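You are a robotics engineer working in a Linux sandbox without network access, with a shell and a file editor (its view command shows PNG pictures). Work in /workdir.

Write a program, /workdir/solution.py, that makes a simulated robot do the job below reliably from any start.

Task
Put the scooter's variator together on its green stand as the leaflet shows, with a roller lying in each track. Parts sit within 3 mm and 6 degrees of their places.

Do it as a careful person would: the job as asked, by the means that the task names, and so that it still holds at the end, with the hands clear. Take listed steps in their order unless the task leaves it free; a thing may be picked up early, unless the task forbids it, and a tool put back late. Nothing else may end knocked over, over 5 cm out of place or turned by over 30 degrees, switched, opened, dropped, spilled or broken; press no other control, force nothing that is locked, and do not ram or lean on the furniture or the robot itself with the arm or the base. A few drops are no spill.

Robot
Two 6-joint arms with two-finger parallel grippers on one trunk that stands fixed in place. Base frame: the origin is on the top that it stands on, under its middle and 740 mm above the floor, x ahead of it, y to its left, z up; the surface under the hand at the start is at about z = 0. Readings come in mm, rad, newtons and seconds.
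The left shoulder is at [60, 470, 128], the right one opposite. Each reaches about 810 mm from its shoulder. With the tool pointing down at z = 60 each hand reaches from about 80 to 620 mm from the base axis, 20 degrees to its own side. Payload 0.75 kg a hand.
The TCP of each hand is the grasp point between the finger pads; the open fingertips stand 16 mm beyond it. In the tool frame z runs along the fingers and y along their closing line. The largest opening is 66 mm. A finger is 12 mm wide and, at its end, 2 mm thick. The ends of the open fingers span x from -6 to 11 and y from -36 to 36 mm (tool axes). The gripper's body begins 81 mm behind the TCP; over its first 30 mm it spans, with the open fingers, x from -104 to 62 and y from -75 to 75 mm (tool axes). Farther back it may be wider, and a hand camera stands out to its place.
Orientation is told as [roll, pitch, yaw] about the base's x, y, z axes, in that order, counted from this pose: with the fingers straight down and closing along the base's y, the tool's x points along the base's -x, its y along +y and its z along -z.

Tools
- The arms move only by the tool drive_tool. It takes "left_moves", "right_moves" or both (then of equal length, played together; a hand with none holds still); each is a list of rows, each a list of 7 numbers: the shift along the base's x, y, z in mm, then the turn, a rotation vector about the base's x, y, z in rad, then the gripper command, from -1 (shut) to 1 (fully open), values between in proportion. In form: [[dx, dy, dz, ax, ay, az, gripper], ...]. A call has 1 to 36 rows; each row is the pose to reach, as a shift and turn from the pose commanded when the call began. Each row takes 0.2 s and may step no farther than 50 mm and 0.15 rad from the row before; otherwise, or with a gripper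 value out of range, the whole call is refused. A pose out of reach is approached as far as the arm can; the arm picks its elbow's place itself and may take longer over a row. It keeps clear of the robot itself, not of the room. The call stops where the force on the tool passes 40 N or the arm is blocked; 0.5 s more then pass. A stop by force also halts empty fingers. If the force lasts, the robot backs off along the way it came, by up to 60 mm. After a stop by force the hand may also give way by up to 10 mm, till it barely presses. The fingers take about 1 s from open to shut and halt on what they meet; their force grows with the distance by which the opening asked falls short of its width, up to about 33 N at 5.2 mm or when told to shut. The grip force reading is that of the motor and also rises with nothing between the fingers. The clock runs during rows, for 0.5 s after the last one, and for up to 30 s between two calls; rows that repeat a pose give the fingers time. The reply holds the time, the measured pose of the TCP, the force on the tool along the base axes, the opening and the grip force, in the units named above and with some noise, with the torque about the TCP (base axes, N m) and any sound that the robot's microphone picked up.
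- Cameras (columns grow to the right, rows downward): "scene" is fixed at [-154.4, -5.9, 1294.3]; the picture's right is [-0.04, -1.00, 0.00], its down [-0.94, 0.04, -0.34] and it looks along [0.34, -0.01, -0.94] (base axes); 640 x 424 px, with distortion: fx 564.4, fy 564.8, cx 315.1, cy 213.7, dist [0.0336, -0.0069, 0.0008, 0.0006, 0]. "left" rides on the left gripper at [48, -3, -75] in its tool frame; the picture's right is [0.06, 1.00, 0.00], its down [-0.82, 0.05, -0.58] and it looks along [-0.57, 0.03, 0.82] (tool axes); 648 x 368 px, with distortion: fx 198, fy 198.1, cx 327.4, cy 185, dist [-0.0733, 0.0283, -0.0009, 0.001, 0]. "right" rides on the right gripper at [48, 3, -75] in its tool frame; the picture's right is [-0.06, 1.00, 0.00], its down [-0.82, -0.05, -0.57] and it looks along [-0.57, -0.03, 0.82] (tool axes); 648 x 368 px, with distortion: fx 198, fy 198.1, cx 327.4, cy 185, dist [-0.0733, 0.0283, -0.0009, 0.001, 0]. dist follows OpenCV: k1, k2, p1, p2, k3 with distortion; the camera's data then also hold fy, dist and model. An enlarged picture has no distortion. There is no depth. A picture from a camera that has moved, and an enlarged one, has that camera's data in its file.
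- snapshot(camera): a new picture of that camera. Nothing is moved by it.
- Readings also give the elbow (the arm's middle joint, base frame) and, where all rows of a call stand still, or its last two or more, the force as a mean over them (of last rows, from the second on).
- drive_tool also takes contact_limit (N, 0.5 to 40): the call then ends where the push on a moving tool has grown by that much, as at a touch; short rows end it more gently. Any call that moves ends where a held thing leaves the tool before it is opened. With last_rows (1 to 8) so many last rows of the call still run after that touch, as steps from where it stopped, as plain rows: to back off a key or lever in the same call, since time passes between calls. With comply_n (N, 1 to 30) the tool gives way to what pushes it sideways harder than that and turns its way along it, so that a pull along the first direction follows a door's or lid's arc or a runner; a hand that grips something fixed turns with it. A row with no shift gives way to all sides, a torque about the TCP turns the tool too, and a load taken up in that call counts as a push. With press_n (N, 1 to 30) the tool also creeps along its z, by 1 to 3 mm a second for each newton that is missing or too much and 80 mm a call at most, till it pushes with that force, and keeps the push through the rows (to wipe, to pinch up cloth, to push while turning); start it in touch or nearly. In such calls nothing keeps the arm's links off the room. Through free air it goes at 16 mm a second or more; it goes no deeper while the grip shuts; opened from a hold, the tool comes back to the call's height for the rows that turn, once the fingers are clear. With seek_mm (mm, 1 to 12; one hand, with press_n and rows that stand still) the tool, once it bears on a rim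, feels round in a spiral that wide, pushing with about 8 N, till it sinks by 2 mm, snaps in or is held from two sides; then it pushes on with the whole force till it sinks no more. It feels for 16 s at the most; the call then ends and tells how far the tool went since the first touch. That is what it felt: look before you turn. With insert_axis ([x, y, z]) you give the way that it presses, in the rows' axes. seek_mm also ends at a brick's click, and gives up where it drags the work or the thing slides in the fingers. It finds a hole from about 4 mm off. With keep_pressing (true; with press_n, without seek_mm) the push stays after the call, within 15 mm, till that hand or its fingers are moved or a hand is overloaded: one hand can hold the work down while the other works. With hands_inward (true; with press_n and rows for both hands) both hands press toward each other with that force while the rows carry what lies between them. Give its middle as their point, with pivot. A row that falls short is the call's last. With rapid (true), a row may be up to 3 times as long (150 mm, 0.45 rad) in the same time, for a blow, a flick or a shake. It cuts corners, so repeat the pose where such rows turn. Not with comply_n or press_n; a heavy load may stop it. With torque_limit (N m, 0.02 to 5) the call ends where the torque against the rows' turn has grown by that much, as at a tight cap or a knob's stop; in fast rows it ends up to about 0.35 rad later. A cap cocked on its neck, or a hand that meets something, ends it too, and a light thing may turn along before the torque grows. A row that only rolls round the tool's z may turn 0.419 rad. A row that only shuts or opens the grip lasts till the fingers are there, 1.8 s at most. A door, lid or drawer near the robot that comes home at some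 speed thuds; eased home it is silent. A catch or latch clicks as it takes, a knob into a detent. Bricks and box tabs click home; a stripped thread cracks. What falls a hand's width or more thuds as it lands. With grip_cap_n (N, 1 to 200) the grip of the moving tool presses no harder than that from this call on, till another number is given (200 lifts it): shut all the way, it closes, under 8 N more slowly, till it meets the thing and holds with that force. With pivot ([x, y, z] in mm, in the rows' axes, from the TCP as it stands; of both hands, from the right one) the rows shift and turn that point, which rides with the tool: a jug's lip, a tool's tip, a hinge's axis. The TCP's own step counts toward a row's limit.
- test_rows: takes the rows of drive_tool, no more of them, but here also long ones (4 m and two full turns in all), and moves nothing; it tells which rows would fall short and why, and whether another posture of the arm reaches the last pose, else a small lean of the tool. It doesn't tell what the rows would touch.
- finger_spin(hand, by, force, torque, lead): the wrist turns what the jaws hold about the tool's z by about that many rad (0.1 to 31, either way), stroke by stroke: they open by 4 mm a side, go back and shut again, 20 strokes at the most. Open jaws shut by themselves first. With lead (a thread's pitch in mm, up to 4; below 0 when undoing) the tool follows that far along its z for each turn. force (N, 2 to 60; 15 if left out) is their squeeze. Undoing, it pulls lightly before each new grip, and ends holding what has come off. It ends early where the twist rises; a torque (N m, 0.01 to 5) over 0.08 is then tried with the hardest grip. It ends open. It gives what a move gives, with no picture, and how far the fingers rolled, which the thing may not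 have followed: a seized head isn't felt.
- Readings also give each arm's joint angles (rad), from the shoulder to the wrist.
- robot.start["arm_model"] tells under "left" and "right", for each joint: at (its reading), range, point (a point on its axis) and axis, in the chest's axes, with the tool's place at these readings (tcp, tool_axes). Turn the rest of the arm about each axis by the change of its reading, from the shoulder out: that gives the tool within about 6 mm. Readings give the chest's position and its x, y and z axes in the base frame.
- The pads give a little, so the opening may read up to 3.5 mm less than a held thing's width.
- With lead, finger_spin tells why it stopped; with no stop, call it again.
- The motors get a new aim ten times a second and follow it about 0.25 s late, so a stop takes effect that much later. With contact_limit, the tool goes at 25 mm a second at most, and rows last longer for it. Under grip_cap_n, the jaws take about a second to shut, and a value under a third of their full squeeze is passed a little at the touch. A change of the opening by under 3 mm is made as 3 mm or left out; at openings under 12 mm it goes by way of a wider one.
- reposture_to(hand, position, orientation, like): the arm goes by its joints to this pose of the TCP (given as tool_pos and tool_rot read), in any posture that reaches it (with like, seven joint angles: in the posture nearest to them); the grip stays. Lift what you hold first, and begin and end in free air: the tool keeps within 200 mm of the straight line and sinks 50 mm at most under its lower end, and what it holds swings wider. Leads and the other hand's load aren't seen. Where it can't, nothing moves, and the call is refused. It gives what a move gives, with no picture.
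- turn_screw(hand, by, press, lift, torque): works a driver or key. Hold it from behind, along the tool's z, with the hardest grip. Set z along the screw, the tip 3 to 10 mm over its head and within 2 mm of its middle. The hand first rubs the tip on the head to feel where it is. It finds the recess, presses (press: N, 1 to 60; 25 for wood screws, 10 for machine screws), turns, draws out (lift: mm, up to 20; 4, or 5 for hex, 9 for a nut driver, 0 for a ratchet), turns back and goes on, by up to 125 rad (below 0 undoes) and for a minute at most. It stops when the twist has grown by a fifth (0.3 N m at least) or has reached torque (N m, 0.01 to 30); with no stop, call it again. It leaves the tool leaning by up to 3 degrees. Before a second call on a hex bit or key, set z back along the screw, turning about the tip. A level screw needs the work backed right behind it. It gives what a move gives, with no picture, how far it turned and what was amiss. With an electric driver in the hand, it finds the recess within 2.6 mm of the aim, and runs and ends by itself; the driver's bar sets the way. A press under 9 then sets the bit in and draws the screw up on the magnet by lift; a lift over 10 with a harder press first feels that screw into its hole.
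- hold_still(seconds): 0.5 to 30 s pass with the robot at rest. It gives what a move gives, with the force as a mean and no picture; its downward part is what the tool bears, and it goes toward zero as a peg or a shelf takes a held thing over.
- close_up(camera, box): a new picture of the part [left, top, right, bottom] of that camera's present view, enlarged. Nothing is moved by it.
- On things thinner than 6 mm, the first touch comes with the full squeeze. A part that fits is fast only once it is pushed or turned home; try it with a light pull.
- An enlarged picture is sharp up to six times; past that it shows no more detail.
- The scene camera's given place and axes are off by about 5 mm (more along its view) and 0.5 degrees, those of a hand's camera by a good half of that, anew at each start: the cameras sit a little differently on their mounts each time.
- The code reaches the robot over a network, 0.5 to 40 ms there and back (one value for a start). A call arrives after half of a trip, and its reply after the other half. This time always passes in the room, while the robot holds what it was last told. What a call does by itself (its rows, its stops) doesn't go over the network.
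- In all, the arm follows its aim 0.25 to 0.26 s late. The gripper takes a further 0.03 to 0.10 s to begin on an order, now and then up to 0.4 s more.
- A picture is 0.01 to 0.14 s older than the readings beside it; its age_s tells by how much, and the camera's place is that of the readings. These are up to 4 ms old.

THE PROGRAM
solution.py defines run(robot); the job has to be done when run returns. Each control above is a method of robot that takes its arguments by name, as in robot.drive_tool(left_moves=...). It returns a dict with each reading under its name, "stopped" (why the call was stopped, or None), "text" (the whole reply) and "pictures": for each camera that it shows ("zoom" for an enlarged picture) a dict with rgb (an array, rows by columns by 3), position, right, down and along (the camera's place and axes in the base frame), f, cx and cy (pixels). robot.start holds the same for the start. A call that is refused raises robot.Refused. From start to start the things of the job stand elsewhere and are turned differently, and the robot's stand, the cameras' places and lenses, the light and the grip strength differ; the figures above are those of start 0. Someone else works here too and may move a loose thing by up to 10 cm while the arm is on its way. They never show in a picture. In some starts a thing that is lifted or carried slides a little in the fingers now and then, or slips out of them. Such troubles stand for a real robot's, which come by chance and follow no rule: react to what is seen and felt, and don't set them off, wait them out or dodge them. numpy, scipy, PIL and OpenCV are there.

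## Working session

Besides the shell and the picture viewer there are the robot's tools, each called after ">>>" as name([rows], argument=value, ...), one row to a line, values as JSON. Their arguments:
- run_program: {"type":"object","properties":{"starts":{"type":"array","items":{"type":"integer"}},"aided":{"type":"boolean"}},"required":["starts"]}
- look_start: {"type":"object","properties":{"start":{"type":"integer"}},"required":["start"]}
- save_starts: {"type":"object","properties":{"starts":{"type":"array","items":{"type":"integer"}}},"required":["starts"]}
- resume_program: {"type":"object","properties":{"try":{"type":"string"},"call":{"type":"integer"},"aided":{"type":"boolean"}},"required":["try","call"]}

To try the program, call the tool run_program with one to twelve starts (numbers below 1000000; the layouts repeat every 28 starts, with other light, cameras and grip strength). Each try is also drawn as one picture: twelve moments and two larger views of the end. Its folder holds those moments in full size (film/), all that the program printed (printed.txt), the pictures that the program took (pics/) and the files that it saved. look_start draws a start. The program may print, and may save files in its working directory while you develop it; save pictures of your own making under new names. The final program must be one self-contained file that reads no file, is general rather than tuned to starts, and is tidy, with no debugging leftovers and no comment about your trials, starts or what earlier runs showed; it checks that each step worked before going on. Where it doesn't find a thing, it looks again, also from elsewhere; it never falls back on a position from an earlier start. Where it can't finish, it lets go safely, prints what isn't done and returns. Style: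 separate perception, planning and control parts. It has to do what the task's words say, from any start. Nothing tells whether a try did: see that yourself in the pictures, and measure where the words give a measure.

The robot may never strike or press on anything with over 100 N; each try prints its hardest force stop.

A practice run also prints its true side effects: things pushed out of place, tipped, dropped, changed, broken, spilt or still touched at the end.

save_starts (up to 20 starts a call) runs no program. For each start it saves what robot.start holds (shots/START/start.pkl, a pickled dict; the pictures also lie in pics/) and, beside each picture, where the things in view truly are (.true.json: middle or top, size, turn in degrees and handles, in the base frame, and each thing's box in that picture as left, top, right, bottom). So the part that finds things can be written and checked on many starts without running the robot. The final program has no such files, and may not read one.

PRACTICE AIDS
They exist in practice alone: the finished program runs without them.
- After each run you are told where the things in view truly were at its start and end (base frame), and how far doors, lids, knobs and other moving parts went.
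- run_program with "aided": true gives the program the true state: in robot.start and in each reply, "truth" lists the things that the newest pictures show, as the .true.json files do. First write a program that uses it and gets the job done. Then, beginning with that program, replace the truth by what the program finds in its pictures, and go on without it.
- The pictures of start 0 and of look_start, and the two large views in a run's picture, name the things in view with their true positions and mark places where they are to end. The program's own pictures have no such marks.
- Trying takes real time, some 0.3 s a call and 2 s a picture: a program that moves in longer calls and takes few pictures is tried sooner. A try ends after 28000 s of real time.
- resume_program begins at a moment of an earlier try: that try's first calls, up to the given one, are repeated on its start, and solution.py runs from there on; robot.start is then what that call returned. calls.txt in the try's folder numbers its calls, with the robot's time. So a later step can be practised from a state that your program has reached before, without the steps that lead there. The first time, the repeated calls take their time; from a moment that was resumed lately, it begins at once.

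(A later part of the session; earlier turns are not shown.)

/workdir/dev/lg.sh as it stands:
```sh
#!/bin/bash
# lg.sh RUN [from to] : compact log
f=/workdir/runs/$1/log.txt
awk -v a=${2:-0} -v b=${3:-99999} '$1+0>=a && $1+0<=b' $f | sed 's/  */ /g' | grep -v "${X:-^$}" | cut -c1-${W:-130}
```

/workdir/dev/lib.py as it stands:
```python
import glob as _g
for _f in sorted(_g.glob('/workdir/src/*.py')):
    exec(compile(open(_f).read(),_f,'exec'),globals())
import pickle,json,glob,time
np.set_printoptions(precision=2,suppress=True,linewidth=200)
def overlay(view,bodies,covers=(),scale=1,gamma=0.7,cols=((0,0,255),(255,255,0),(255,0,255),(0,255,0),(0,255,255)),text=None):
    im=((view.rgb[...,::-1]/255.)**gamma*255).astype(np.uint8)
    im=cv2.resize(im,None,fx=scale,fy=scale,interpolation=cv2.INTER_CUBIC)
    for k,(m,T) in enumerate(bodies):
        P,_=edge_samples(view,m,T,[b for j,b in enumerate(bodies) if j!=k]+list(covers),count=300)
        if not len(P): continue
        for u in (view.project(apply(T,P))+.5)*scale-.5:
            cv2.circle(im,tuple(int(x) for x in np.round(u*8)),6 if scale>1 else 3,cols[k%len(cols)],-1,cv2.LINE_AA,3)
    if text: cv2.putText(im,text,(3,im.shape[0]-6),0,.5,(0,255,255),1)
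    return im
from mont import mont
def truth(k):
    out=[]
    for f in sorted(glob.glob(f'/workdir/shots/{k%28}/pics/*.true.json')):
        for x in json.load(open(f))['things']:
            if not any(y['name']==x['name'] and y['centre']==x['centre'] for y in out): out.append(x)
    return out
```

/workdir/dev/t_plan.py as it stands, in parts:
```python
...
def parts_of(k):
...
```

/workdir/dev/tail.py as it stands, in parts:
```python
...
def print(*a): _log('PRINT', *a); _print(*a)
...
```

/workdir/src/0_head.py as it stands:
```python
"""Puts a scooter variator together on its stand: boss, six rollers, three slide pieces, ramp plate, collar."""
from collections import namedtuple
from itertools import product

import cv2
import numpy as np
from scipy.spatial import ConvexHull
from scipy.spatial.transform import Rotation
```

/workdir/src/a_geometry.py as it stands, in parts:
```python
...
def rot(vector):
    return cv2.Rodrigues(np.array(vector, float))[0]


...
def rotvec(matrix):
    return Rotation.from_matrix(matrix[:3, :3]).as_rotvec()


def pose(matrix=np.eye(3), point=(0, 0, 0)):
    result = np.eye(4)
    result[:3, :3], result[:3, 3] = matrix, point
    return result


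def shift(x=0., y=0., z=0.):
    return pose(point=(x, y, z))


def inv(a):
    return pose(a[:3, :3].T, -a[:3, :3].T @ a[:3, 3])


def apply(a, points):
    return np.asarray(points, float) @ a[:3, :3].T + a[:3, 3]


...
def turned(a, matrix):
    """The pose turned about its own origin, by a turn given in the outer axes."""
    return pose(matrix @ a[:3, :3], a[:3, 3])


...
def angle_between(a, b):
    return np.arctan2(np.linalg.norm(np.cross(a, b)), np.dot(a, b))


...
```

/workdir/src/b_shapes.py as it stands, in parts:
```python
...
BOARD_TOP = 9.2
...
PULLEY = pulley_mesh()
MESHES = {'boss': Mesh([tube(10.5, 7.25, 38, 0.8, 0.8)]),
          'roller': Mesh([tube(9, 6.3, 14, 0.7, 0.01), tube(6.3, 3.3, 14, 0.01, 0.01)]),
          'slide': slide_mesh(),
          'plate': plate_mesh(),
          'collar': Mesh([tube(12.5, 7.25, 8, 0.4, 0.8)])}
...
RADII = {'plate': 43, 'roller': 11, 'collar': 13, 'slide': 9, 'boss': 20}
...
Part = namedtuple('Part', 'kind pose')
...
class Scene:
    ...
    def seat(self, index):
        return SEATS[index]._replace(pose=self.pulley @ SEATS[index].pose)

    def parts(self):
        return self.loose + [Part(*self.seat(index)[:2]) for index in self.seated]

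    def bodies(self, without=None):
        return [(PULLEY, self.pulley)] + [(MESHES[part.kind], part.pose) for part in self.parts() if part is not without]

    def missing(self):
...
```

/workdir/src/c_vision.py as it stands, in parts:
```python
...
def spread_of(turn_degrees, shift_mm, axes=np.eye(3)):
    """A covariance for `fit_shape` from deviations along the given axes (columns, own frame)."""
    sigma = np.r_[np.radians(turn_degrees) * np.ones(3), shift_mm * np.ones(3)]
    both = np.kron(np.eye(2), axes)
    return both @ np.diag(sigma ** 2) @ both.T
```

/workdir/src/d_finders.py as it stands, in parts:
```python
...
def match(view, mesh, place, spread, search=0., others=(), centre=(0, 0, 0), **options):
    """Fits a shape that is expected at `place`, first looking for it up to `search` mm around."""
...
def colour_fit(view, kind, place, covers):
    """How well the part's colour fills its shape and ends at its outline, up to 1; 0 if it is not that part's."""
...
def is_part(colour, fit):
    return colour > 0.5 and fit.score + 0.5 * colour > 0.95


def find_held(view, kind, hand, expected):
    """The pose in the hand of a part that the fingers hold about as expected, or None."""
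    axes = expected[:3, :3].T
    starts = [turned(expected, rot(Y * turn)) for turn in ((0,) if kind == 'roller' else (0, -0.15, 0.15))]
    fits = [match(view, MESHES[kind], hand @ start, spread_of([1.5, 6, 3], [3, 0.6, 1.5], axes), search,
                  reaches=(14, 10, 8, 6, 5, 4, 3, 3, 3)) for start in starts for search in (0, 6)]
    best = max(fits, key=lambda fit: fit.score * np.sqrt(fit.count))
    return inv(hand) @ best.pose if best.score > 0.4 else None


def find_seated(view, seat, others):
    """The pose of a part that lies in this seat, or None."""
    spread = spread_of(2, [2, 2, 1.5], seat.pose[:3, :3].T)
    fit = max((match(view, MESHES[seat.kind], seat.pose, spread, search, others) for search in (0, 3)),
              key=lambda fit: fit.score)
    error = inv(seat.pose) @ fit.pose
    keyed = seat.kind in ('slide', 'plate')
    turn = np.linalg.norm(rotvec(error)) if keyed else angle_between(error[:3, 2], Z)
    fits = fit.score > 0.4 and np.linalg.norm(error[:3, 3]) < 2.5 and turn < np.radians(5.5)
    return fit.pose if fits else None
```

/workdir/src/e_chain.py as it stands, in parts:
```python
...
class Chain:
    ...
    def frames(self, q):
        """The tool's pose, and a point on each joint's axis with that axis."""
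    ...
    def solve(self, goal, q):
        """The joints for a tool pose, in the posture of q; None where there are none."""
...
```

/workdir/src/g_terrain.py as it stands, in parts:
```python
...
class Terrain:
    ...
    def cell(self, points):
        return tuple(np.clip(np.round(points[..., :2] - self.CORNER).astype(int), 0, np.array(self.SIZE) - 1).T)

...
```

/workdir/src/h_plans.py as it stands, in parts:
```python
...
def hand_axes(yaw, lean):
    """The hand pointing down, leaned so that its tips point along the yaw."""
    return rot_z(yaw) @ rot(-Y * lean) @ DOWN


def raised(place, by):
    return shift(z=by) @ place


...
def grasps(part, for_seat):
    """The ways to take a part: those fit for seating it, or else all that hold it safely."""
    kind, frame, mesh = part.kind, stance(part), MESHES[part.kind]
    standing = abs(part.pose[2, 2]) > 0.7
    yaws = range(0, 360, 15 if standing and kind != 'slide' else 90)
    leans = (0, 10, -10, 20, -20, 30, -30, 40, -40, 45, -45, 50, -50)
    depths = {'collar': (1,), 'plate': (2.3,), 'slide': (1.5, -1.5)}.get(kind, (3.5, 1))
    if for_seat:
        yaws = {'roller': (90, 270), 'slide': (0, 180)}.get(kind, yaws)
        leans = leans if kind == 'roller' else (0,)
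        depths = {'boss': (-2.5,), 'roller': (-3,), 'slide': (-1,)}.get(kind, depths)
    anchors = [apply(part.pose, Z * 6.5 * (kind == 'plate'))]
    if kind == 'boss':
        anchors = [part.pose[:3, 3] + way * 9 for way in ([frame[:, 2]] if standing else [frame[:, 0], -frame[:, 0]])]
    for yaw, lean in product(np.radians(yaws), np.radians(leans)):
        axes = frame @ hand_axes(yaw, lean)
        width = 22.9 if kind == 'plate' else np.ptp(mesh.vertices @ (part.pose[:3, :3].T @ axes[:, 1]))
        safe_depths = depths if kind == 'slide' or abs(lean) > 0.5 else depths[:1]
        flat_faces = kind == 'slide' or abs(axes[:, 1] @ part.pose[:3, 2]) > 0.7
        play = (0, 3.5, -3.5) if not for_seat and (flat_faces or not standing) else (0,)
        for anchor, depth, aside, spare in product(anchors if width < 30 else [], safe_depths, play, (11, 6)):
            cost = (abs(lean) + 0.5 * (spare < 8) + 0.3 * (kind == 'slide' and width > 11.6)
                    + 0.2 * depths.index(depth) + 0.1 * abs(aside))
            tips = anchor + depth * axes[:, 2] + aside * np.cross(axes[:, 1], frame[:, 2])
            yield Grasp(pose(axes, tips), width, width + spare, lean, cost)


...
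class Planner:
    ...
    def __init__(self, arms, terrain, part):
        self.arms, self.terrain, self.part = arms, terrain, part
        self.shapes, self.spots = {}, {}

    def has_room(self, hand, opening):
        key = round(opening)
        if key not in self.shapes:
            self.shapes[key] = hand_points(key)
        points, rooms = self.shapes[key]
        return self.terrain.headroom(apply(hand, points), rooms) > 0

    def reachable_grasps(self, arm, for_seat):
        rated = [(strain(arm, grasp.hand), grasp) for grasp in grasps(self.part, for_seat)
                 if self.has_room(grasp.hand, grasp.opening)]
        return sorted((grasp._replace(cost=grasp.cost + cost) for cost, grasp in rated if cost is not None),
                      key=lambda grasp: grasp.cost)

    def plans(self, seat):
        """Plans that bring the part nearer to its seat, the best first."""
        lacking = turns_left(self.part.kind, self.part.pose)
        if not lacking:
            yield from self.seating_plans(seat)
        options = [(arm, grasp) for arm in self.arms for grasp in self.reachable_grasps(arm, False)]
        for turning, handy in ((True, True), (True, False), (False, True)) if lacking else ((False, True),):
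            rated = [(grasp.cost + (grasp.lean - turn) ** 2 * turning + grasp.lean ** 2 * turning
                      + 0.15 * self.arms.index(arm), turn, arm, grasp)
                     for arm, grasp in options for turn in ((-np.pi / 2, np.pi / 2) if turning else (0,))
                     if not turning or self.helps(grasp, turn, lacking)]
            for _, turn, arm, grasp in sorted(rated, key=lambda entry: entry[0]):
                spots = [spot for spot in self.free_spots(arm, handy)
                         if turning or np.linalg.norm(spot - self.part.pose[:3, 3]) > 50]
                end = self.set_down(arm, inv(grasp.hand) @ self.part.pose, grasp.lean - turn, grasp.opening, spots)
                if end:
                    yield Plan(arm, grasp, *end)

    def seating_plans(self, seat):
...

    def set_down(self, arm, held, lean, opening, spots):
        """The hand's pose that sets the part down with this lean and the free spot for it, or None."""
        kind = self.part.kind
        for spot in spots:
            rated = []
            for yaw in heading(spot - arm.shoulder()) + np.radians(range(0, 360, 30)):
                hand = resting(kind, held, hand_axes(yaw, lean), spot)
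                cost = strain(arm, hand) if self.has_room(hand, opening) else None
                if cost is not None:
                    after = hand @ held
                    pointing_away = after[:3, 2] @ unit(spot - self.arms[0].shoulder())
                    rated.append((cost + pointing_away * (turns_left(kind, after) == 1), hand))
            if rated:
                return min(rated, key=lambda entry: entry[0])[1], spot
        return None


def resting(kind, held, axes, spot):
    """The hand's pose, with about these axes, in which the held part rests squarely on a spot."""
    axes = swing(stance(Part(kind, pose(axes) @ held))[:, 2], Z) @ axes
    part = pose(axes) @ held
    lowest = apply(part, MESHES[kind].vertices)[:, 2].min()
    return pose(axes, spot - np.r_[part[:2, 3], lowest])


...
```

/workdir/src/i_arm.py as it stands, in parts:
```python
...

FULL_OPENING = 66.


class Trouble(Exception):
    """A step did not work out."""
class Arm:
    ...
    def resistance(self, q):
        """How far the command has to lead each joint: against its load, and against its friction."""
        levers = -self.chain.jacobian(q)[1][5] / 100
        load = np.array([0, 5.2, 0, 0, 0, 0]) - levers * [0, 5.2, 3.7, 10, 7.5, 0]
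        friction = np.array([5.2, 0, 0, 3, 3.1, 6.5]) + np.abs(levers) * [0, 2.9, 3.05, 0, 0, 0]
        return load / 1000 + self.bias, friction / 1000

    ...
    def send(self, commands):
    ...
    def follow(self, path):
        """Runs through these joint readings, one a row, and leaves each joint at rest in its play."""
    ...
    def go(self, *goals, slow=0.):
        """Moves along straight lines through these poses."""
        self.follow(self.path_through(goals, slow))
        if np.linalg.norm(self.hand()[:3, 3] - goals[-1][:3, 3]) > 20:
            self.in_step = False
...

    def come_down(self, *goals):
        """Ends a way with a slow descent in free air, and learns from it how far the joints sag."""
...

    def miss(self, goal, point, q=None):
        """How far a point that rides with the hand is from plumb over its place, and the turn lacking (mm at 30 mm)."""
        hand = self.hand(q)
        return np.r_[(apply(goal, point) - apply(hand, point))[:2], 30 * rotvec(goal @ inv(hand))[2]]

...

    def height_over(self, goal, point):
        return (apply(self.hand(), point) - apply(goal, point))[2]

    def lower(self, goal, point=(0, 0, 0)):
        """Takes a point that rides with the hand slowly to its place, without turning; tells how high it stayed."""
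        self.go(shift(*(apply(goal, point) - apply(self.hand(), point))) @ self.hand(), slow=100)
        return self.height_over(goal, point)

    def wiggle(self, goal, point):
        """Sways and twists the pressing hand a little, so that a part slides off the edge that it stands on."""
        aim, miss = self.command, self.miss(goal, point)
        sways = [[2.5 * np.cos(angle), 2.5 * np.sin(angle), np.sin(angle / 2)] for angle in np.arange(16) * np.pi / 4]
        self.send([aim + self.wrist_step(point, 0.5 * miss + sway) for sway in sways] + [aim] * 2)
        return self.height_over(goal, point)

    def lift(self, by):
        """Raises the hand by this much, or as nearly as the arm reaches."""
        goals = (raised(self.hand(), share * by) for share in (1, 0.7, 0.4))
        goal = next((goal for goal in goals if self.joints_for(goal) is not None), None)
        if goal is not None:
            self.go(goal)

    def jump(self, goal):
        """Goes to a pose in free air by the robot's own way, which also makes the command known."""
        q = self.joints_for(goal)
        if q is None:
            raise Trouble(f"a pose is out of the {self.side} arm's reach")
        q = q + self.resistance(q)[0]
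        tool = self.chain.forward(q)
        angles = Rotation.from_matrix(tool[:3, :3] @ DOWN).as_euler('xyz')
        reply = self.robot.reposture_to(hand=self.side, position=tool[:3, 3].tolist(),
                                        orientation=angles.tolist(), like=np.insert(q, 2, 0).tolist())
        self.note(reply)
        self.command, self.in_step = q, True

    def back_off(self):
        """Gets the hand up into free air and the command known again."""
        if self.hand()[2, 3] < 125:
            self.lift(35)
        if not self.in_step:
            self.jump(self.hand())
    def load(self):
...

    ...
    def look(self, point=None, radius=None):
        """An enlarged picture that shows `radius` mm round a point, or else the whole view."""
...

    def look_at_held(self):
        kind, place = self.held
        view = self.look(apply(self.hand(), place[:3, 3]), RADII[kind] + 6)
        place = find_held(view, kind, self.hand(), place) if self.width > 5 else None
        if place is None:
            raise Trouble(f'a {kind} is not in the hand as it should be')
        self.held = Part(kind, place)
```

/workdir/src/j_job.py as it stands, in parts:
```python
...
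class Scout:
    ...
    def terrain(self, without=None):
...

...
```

```bash
cd /workdir && ls runs/016_start5 runs/017_start5 runs/018_start5 | tr '\n' ' '; python - <<'E'
import pickle,numpy as np
np.set_printoptions(precision=1,suppress=True,linewidth=200)
o=pickle.load(open('runs/018_start5/exp.pkl','rb'))
s=o['stair']; print(np.array([x[0][4] for x in s])*1000); print(np.array([x[1][4] for x in s])*1000); print(np.array([x[3][4] for x in s])*1000)
print(np.array([x[2][4] for x in s])*10)
for x in o['rand'][:12]: print(x[0]*1000,(x[0]-x[1])*1000, x[2])
E
```

```text
runs/016_start5: calls.txt exp.pkl film film.png log.txt pics printed.txt solution.py  runs/017_start5: calls.txt film film.png pics printed.txt solution.py  runs/018_start5: calls.txt exp.pkl film film.png log.txt pics printed.txt rec.pkl sends.pkl solution.py [ 0.  1.  2.  3.  4.  5.  6.  7.  8.  9. 10. 11. 12. 13. 14. 15. 16. 17. 18. 19. 20. 19. 18. 17. 16. 15. 14. 13. 12. 11. 10.  9.  8.  7.  6.  5.  4.  3.  2.  1.  0. -1. -2. -3.]
[-0.6 -0.5 -0.7 -0.6 -0.8 -0.2 -0.1 10.5 11.7 11.6 10.3  9.9  9.8  9.6  9.6 19.2 18.6 18.5 18.6 17.5 16.6 17.4 17.4 19.4 18.8 19.1 19.  19.  19.  20.3  9.3  8.7  6.2  6.2  6.2  6.2  6.7  6.8  6.4
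  6.4  6.3  6.3  6.8 -7.1]
[-0.5 -0.7 -0.6 -0.9 -0.2 -0.1 -0.1 11.6 11.6 10.3 10.2  9.9  9.6  9.7  9.2 19.2 18.6 18.5 18.6 17.4 16.6 17.4 17.5 18.9 19.1 19.  19.  19.  19.  20.4  9.2  8.7  6.2  6.2  6.2  6.3  7.   6.5  6.4
  6.4  6.4  6.3  6.8 -2.3]
[ -1.2  -0.4   0.2  -9.6  -7.8  -7.9  -6.7   7.1   2.7   3.    3.2  -1.8 -12.6  -8.5  -8.1   6.3   5.5  -2.1  -1.8  -2.1 -11.1   0.3  -0.5   6.7  -2.2   5.2  -2.4  -2.3  -1.8   9.7  -4.5  -4.7  -3.
   1.6   0.6   0.8  -1.3   1.8   3.    1.4   6.    5.7  16.2   2.8]
[ -7.7  35.7  15.5 -12.2  -3.1  16.3] [-5.9 16.3  3.2 -0.8 -1.   4.3] [ 0.1 -1.3 -1.4  0.  -0.3 -0.1]
[ 8.7  8.6 22.  28.4  3.  -8.3] [ 5.4 -9.4  2.8  2.2  0.  -3. ] [-0.7 -0.4 -3.4 -0.3 -2.2  0. ]
[  1.3 -18.   -3.    0.7   9.6   6.4] [ -3.4  -4.3 -17.8  -3.2   3.1   4.8] [-0.3  1.8  0.8 -0.1 -0.2 -0.1]
[ -0.5 -31.2 -22.   -5.8 -24.4   0.5] [-4.9 -9.4 -9.8 -4.1 -6.9 -2.4] [0.3 2.1 1.7 0.3 0.2 0.1]
[-9.3 -6.1 12.8  5.2 17.   2.6] [-3.5 12.6  9.5  2.7 -1.6 -0.3] [ 0.5 -1.2 -1.2  0.2 -0.3 -0. ]
[  4.6 -28.9  30.1  -1.5  -3.4  -1.3] [  5.7 -10.2  10.4  -1.1  -3.3  -2.9] [-0.1 -0.3 -2.7  0.1 -1.8  0. ]
[  4.2  -7.6 -14.6 -19.4   5.5  -3.5] [ 5.  10.1 -7.5 -1.9 -1.6 -5.4] [-0.8  0.9  2.9 -0.2  1.7  0.1]
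[ 3.   3.   0.8 -5.1 -0.3 -6.2] [ 3.7 11.8  6.3  3.5 -0.2 -5.6] [ 0.1 -1.4 -1.6 -0.  -0.5  0. ]
[-6.7  9.3 -6.9 -1.6 -9.5 -2.1] [-6.  10.4 -3.1  1.2 -4.1  1. ] [ 0.3  0.6  1.9  0.2  1.2 -0.1]
[ -1.5 -20.5  16.   -3.5   6.6 -12.1] [-1.2 -7.   6.3  0.   3.8 -5.3] [ 0.3 -0.2 -2.9  0.2 -2.2  0.1]
[22.5  7.1  2.5  3.2  3.4 -8.8] [ 4.7 10.1 -5.6  3.1 -1.3  1.3] [0.1 1.  3.3 0.  2.1 0.1]
[-22.   30.   19.6 -10.4  -1.2  -3. ] [ -6.    2.9  16.3   1.4 -12.5   2.1] [ 0.3 -0.1  1.3  0.1  0.9 -0.1]
```

```bash
cd /workdir && X='down\|pulley' W=150 dev/lg.sh 015_start4 155 245 | head -60; echo; X='down\|pulley' W=150 dev/lg.sh 015_start5 196 215; cat dev/t_plan.py
```

```text
155 211 PRINT Setback: the roller does not go in
158 219 lower (0.6,0.0,0.5) z 22.6 F (-0,-0,-1)
159 220 grip 21.0 -> 20.9
161 221 PLAN roller right lean 0 open 25 cost 0.03 tips (51,-130,22) spot False way 1
163 224 hov roller (51,-130,19) -> (51.1,-129.9,18.5) z(0.8,-0.5,-0.0) yaw -124 fit 0.88 373 col 0.99
164 224 PLAN roller right lean 0 open 25 cost 0.02 tips (51,-130,22) spot False way 1
165 227 align (-0.7,-0.6,0.7) (-0.5,0.1,0.1)
166 230 lower (0.2,0.1,-0.3) z 21.2 F (0,0,-2)
167 231 grip 0.0 -> 12.8
170 237 held roller d(-0.0,0.0,-0.3) turn(-0.3,-1.3,0.1) w 12.8 best 0.95
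172 239 align (-0.1,-0.1,2.6) (-0.0,0.1,0.0)
173 241 lower (0.3,-0.3,0.2) z 59.5 F (1,1,-2)
174 242 grip 16.4 -> 16.8
177 244 seat roller True (-0.6,0.2,0.3) (0.2,-0.3,1.2) best 0.94 n 363
178 244 PLAN roller right lean 0 open 25 cost 0.16 tips (-170,230,13) spot False way 1
180 248 hov roller (-170,230,10) -> (-167.5,232.3,10.8) z(-0.9,0.4,0.0) yaw 115 fit 0.90 377 col 0.99
181 248 PLAN roller right lean 0 open 25 cost 0.01 tips (-167,232,14) spot False way 1
184 255 align (-0.6,0.4,0.8) (0.1,-0.3,0.0)
185 258 lower (-0.5,-1.0,-0.2) z 13.6 F (-1,-2,-1)
186 259 grip 0.0 -> 12.8
189 266 held roller d(-0.6,0.1,-0.2) turn(-0.6,8.3,0.4) w 12.8 best 0.85
190 266 align (-0.3,-0.2,3.2) (-0.2,0.1,-0.2)
191 268 lower (0.5,0.5,-0.6) z 58.7 F (1,2,-0)
192 269 grip 16.4 -> 16.8
195 270 seat roller True (-0.6,0.7,0.0) (-0.1,-0.5,-1.7) best 0.94 n 381
196 270 PLAN roller right lean -40 open 20 cost 1.50 tips (-89,285,20) spot False way 1
198 275 hov roller (-90,287,18) -> (-87.8,288.0,19.8) z(0.7,0.7,0.0) yaw 88 fit 0.93 382 col 0.99
199 275 PLAN roller right lean 50 open 20 cost 1.77 tips (-86,286,22) spot False way 2
201 284 hov roller (-88,288,20) -> (-87.7,288.6,20.1) z(0.7,0.7,0.0) yaw -23 fit 0.92 354 col 0.91
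201 284 PRINT Setback: there is no way to take a roller
207 295 rec roller (-91,287,14) -> (-88.9,286.5,18.5) z(0.7,0.7,-0.1) yaw -169 fit 0.69 356 col 0.93
209 299 PLAN roller right lean 30 open 25 cost 0.87 tips (21,276,20) spot False way 1
211 304 hov roller (23,277,17) -> (25.6,276.9,19.2) z(-0.2,1.0,0.0) yaw 19 fit 0.86 358 col 0.98
212 304 PLAN roller right lean 30 open 25 cost 0.61 tips (24,277,22) spot False way 1
216 313 align (0.0,-1.1,2.2) (0.0,0.3,0.1)
217 316 lower (0.6,1.0,4.7) z 26.5 F (1,-0,-1)
217 316 PRINT Setback: the fingers do not get round a roller
219 317 PLAN roller right lean 30 open 25 cost 0.62 tips (24,277,22) spot False way 1
221 320 hov roller (26,277,19) -> (25.2,276.8,19.2) z(-0.2,1.0,0.0) yaw 165 fit 0.85 358 col 0.98
222 320 PLAN roller right lean 30 open 25 cost 0.62 tips (24,276,22) spot False way 1
223 323 align (0.2,0.1,3.6) (0.0,0.2,0.3)
224 326 lower (0.3,-0.5,1.6) z 23.5 F (1,4,-2)
225 327 grip 0.0 -> 12.8
228 333 held roller d(0.8,0.0,1.0) turn(-0.0,0.7,-0.0) w 12.8 best 0.95
233 342 align (-0.6,0.5,0.9) (0.0,0.1,0.0)
234 343 lower (0.3,0.8,0.5) z 59.8 F (1,1,-1)
235 345 grip 16.4 -> 16.8
238 346 seat roller True (0.5,0.7,0.4) (-0.1,-0.2,-1.3) best 0.94 n 381
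239 346 PLAN roller right lean 40 open 20 cost 1.52 tips (-87,285,21) spot False way 2
241 352 hov roller (-89,286,18) -> (-87.9,288.6,20.1) z(0.7,0.7,0.0) yaw -33 fit 0.92 357 col 0.96
241 352 PRINT Setback: there is no way to take a roller

197 278 align (0.5,0.6,2.9) (0.5,0.4,0.1)
198 280 lower (0.2,0.3,1.1) z 60.4 F (1,1,-0)
199 281 grip 16.4 -> 16.8
202 283 seat roller True (0.6,0.7,0.5) (0.1,-0.1,0.1) best 0.93 n 381
202 283 PRINT Setback: there is no way to take a roller
208 290 rec roller (30,262,14) -> (31.2,259.6,17.2) z(0.9,0.4,-0.0) yaw -148 fit 0.74 403 col 0.97
210 294 PLAN roller right lean -45 open 25 cost 1.28 tips (32,258,19) spot False way 1
212 299 hov roller (31,260,17) -> (30.6,259.7,19.2) z(0.9,0.4,-0.0) yaw -77 fit 0.87 382 col 0.99
213 299 PLAN roller right lean -45 open 25 cost 0.98 tips (31,258,21) spot False way 1
213 299 align (0.7,0.5,-6.0) (-0.0,1.1,-0.8)
214 302 lower (0.8,-0.2,3.3) z 24.6 F (2,2,-2)
215 304 grip 0.0 -> 12.9
from lib import *
import sys
KN={'pulley boss':'boss','roller weight':'roller','slide piece':'slide','thrust collar':'collar','ramp plate':'plate'}
def parts_of(k):
    tr=truth(k); C=np.array([x for x in tr if x['name']=='variator pulley'][0]['centre'])*[1,1,0]; out=[]
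    for x in tr:
        if x['name'] not in KN: continue
        kind=KN[x['name']]; c=np.array(x['centre'],float)-C; yaw=np.radians(x['yaw']); h=x['foot_top_z']
        if kind=='roller': R=np.eye(3) if h[1]-h[0]<15 else rot_z(yaw+np.pi/2)@ON_SIDE
        elif kind=='plate': R=np.eye(3); c[2]=17
        elif x['tilt']>45: R=rot_z(np.random.rand()*6.28 if kind=='slide' else 0)@ON_SIDE
        else: R=rot_z(yaw)
        out.append(Part(kind,pose(R,c)))
    return C,out
def leaf(k,C):
    lf=[x for x in truth(k) if x['name']=='leaflet']
    return pose(rot_z(np.radians(lf[0]['yaw']+90)),np.array(lf[0]['centre'])*[1,1,0]-C)@shift(-96.5) if lf else shift(185,-20)
class Fake:
    def __init__(s,k): s.start=pickle.load(open(f'/workdir/shots/{k}/start.pkl','rb'))
if __name__=='__main__':
  for k in map(int,sys.argv[1:]):
    C,parts=parts_of(k); job=Job(Fake(k)); cal=job.calibration; cal.rough_base=shift(*-C); cal.adopt(cal.errors); job.scene.loose=parts; job.scene.leaflet=leaf(k,C)
    for a in job.arms: a.q=a.joints_for(a.rest()); a.width=20
    s=f'{k}:'; t=time.time()
    for idx,seat in enumerate(SEATS):
        for n in range(5):
            c=[p for p in job.scene.loose if p.kind==seat.kind]
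            if not c: s+=' NONE'; break
            part=min(c,key=lambda p: np.linalg.norm((p.pose[:3,3]-job.arms[0].shoulder())[:2])); job.workplace=part.pose[:3,3]
            pl=Planner(job.arms,job.terrain(part),part); plan=next(pl.plans(seat),None)
            if plan is None: s+=f' FAIL({part.kind}{(part.pose[:3,3]+C).round()})'; job.scene.forget(part); break
            a=plan.arm; g=plan.grasp
            for b in job.arms:
                if b is not a: b.q=b.joints_for(b.rest())
            try:
                w=job.way(a,raised(g.hand,HOVER+12),g.opening); job.scene.forget(part); a.q=a.joints_for(raised(g.hand,HOVER+10))
                a.held=Part(part.kind,inv(g.hand)@part.pose)
                w2=job.way(a,raised(plan.release,seat.entry+19 if plan.spot is None else 22),g.width)
            except Trouble as e: s+=f' NOWAY({part.kind},{a.held is None})'; job.scene.forget(part); w=w2=[]
            a.q=a.joints_for(raised(plan.release,39)); held=inv(g.hand)@part.pose; a.held=None
            s+=f" {part.kind[0] if plan.spot is None else a.side[0].upper()}{'%+.0f'%np.degrees(g.lean) if g.lean else ''}{'n'*int(g.opening-g.width<8)}{'*'*(len(w)>3)}{'^'*(len(w2)>3)}"
            if plan.spot is None: job.scene.seated.add(idx); break
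            job.scene.loose.append(Part(part.kind,plan.release@held))
    print(s,'| %.0fs'%(time.time()-t),flush=True)
```

```bash
cd /workdir && grep -E " rec " runs/015_start5/log.txt | sed 's/  */ /g' | grep -v None | head -16 | cut -c1-110; cd dev; OMP_NUM_THREADS=1 python - <<'E'
from t_plan import *
np.set_printoptions(precision=1,suppress=True)
for k in (4,5):
    C,P=parts_of(k); print(k,C,[p.pose[:3,3] for p in P if p.kind=='roller'])
E
```

```text
 16 13 rec boss (-119,85,20) -> (-118.3,91.8,27.8) z(-0.0,0.0,1.0) yaw 2 fit 0.67 291 col 0.80
 19 13 rec roller (35,262,14) -> (31.6,265.4,12.0) z(0.9,0.4,-0.0) yaw 140 fit 0.59 353 col 0.99
 20 13 rec roller (-70,168,14) -> (-72.4,167.8,17.5) z(0.7,0.7,0.0) yaw 47 fit 0.56 370 col 0.97
 21 13 rec roller (-147,255,14) -> (-152.6,267.9,7.5) z(0.0,0.0,1.0) yaw -2 fit 0.67 430 col 0.93
 22 13 rec roller (-164,40,14) -> (-170.1,37.8,8.6) z(-0.5,0.9,-0.1) yaw -32 fit 0.58 337 col 0.90
 23 13 rec roller (-163,144,14) -> (-161.5,146.7,8.7) z(-0.6,0.8,-0.0) yaw -46 fit 0.65 391 col 0.89
 24 13 rec slide (83,229,14) -> (80.3,226.5,16.3) z(-0.0,-0.0,1.0) yaw -104 fit 0.81 278 col 0.93
 25 13 rec slide (36,166,14) -> (33.1,162.3,16.4) z(-0.0,-0.0,1.0) yaw 1 fit 0.79 294 col 0.91
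 31 19 rec roller (-118,-74,14) -> (-119.8,-72.1,16.7) z(0.6,0.8,-0.1) yaw -89 fit 0.77 311 col 0.98
 34 19 rec slide (101,-84,14) -> (103.7,-82.0,16.3) z(-0.0,0.0,1.0) yaw 47 fit 0.85 281 col 0.99
 39 22 rec plate (-23,-215,20) -> (-15.7,-214.3,17.6) z(0.0,-0.0,1.0) yaw 0 fit 0.73 721 col 0.92
 40 22 rec collar (103,-159,14) -> (94.6,-162.9,12.8) z(0.0,-0.0,1.0) yaw 6 fit 0.78 474 col 0.96
208 290 rec roller (30,262,14) -> (31.2,259.6,17.2) z(0.9,0.4,-0.0) yaw -148 fit 0.74 403 col 0.97
314 470 rec slide (-168,106,14) -> (-167.2,109.5,7.2) z(0.0,-0.0,1.0) yaw -109 fit 0.86 336 col 0.66
4 [ 325. -180.    0.] [array([-108., -139.,   18.]), array([-167.,  185.,    9.]), array([-90., 287.,  18.]), array([-170.,  231.,    9.]), array([-215.,    3.,    9.]), array([ 22., 277.,  18.])]
5 [ 325. -130.    0.] [array([-118.,  -72.,   18.]), array([-72., 167.,  18.]), array([ 30., 260.,  18.]), array([-170.,   38.,    9.]), array([-161.,  147.,    9.]), array([-152.,  268.,    7.])]
```

```bash
cd /workdir && cp -r src /tmp/src_v1 && python - <<'E'
import re
def sub(f,a,b,n=1):
    s=open(f).read(); assert s.count(a)>=1,(f,a[:60]); open(f,'w').write(s.replace(a,b,n))
def cut(f,start,end,new):
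    s=open(f).read(); i=s.index(start); j=s.index(end,i) if end else len(s); open(f,'w').write(s[:i]+new+s[j:])
f='src/i_arm.py'
sub(f,"FULL_OPENING = 66.\n","FULL_OPENING = 66.\nSHOULDER, WRIST = np.eye(6)[1], np.eye(6)[3:]\n")
cut(f,"    def miss(self","    def lift(self",'''    def height_over(self, goal, point):
        return (apply(self.hand(), point) - apply(goal, point))[2]

    def dipped(self, by):
        """The joint readings once the shoulder alone has lowered the hand by this much."""
        return self.q + SHOULDER * 0.01 * by / (self.hand() - self.hand(self.q + 0.01 * SHOULDER))[2, 3]

    def miss(self, goal, point, q):
        """How far a point that rides with the hand is from plumb over its place, and the turn lacking (mm at 30 mm)."""
        hand = self.hand(q)
        return np.r_[(apply(goal, point) - apply(hand, point))[:2], 30 * rotvec(goal @ inv(hand))[2]]

    def wrist_step(self, goal, point, q):
        """The change of the wrist's joints, which stick least, that makes up for the miss at these readings."""
        miss = self.miss(goal, point, q)
        slopes = np.array([miss - self.miss(goal, point, q + 1e-4 * joint) for joint in WRIST]) / 1e-4
        return np.linalg.solve(slopes @ slopes.T + 20 * np.eye(3), slopes @ miss) @ WRIST

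    def sway(self, q, swing):
        """Circles the wrist ever less widely about these readings, which frees it, and a part, from friction."""
        load, friction = self.resistance(q)
        middle = q + load + SHOULDER * friction * (q[1] > self.q[1] + 0.001)
        circling = [(1 - k / 16) * np.cos(k * np.pi / 2 + np.array([0, -np.pi / 2, np.pi])) for k in range(17)]
        self.send([middle + swing * (offset * [0.8, 1, 1.2]) @ WRIST for offset in circling] + [q + load])

    def trim(self, goal, point, q):
        aim = self.q + self.wrist_step(goal, point, q)
        self.sway(aim, 0.016)
        self.bias += 0.4 * np.clip(aim - self.q, -0.004, 0.004) * WRIST.sum(0)

    def align(self, goal, point, tolerance, over=0.):
        """Sets the hand `over` a goal so that a point that rides with it gets there by the shoulder alone."""
        for attempt in range(9):
            height = self.height_over(goal, point)
            q = self.dipped(height * (over > 0))
            tilt, miss = angle_between(self.hand()[:3, 2], goal[:3, 2]), self.miss(goal, point, q)
            if np.linalg.norm(miss[:2]) > 4 or tilt > 0.04 or (over and not -3 < height - over < 5):
                self.come_down(raised(goal, over))
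            elif np.linalg.norm(miss) > tolerance + 0.05 * attempt:
                self.trim(goal, point, q)
            else:
                return
        raise Trouble(f'the {self.side} hand does not settle where it should')

    def dip(self, goal, point):
        """Lowers a point that rides with the hand by the shoulder alone, so that no other joint jerks it aside."""
        height = self.height_over(goal, point)
        self.follow(np.linspace(self.q, self.dipped(height), int(abs(height) / 2.5) + 2)[1:])

    def lower(self, goal, point=(0, 0, 0)):
        """Takes a point that rides with the hand slowly to its place, turning only in the arm's own plane."""
        axis = self.calibration.base[:3, :3] @ self.chain.frames(self.q)[2][1]
        hand = turned(self.hand(), rot(axis * (axis @ rotvec(goal @ inv(self.hand())))))
        self.go(shift(*(apply(goal, point) - apply(hand, point))) @ hand, slow=100)

    def ease_in(self, goal, point):
        """Presses lightly and sways while a held part stands on an edge short of its goal; tells whether it is there."""
        for swing in (0.02, 0.03):
            height = self.height_over(goal, point)
            if height > 1.8:
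                q = self.dipped(min(height, 4))
                self.sway(q + self.wrist_step(goal, point, self.dipped(1)), swing)
                if 3.5 < self.height_over(goal, point) < height - 2:
                    self.lower(goal, point)
        return self.height_over(goal, point) < 1.8

''')
cut(f,"    def look_at_held(self)",None,'''    def look_at_held(self, others=()):
        """Notes how the part lies in the fingers now; tells whether it was seen there."""
        kind, place = self.held
        view = self.look(apply(self.hand(), place[:3, 3]), RADII[kind] + 6)
        place = find_held(view, kind, self.hand(), place, others) if self.width > 5 else None
        if place is not None:
            self.held = Part(kind, place)
        return place is not None
''')
f='src/d_finders.py'
sub(f,"def find_held(view, kind, hand, expected):","def find_held(view, kind, hand, expected, others):")
sub(f,"axes), search,\n","axes), search, others,\n")
cut(f,"def find_seated(",None,'''def lies_in(seat, place, distance, degrees):
    """Whether a part's pose is this near to that of its seat."""
    error = inv(seat.pose) @ place
    keyed = seat.kind in ('slide', 'plate')
    turn = np.linalg.norm(rotvec(error)) if keyed else angle_between(error[:3, 2], Z)
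    return np.linalg.norm(error[:3, 3]) < distance and turn < np.radians(degrees)


def is_seated(view, seat, others):
    """Whether a part is seen to lie in this seat."""
    spread = spread_of(2, [2, 2, 1.5], seat.pose[:3, :3].T)
    fit = max((match(view, MESHES[seat.kind], seat.pose, spread, search, others) for search in (0, 3)),
              key=lambda fit: fit.score)
    return fit.score > 0.4 and lies_in(seat, fit.pose, 2.5, 5.5)


def find_stuck(view, seat, others):
    """The part that has stuck, high or askew, on its way into this seat; or None."""
    leans = [np.zeros(3)] + [0.25 * way for way in (X, -X, Y, -Y)]
    starts = [turned(shift(z=height) @ seat.pose, rot(lean)) for height in np.linspace(2, seat.entry, 5) for lean in leans]
    fit = max((match(view, MESHES[seat.kind], start, spread_of(8, 3), 4, others, reaches=(14, 10, 8, 6, 5, 4, 3, 3, 3))
               for start in starts), key=lambda fit: (fit.score - 0.35) * np.sqrt(fit.count))
    covers = view.covers + [(shape, inv(view.pose) @ at) for shape, at in others]
    return Part(seat.kind, fit.pose) if is_part(colour_fit(view, seat.kind, fit.pose, covers), fit) else None
''')
f='src/h_plans.py'
sub(f,"play = (0, 3.5, -3.5) if","play = (0, 3.5, -3.5, 6.5, -6.5) if")
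sub(f,'''        self.shapes, self.spots = {}, {}
''','''        self.shapes, self.spots = {}, {}
        lowest = apply(part.pose, MESHES[part.kind].vertices)[:, 2].min()
        self.sunk = np.clip(min(terrain.height[terrain.cell(part.pose[:3, 3])], BOARD_TOP) - lowest, 0, 9)
''')
sub(f,"if self.has_room(grasp.hand, grasp.opening)]","if self.has_room(raised(grasp.hand, self.sunk), grasp.opening)]")
sub(f,"yield from self.seating_plans(seat)","yield from islice(self.seating_plans(seat), 10)")
sub('src/0_head.py',"from itertools import product","from itertools import islice, product")
sub(f,"def set_down(self, arm, held, lean, opening, spots):","def set_down(self, arm, held, lean, opening, spots, drop=0.):")
sub(f,"hand = resting(kind, held, hand_axes(yaw, lean), spot)","hand = resting(kind, held, hand_axes(yaw, lean), spot + drop * Z)")
f='src/b_shapes.py'
sub(f,'''    def parts(self):
        return self.loose + [Part(*self.seat(index)[:2]) for index in self.seated]

    def bodies(self, without=None):
        return [(PULLEY, self.pulley)] + [(MESHES[part.kind], part.pose) for part in self.parts() if part is not without]
''','''    def parts(self, without=None):
        """The known parts, `without` one loose part or that in one seat."""
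        return ([part for part in self.loose if part is not without]
                + [Part(*self.seat(index)[:2]) for index in self.seated if index is not without])

    def bodies(self, without=None):
        return [(PULLEY, self.pulley)] + [(MESHES[part.kind], part.pose) for part in self.parts(without)]
''')
E
grep -n "travel\|def " src/j_job.py | head -50
```

```text
17:    def __init__(self, robot):
22:    def terrain(self, without=None):
25:    def way(self, arm, goal, opening=0.):
31:    def use(self, arm):
38:    def travel(self, arm, goal):
55:    def get_bearings(self):
70:                if self.travel(arm, vantage(arm, 50 * Z, *sight)):
79:    def take_sighting(self, arm, view, fit):
84:    def follow_pulley(self, arm):
99:    def doubts(self, point):
103:    def is_news(self, point):
110:    def scan(self, arm, target, radius):
126:    def survey(self, outlooks):
130:            if self.scene.missing() and self.travel(arm, vantage(arm, target, distance, yaw, slant, 7)):
133:    def search(self):
143:    def check_seat(self, arm, index):
162:    def choose_plan(self, part, seat):
174:    def reach_for(self, part, seat):
194:    def pick(self, arm, part, grasp):
209:    def carry(self, arm, hover):
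212:    def put_down(self, arm, release, spot):
219:    def insert(self, arm, release, index):
245:    def recover(self):
263:    def advance(self, index):
279:    def fill(self, index):
294:def run(robot):
```

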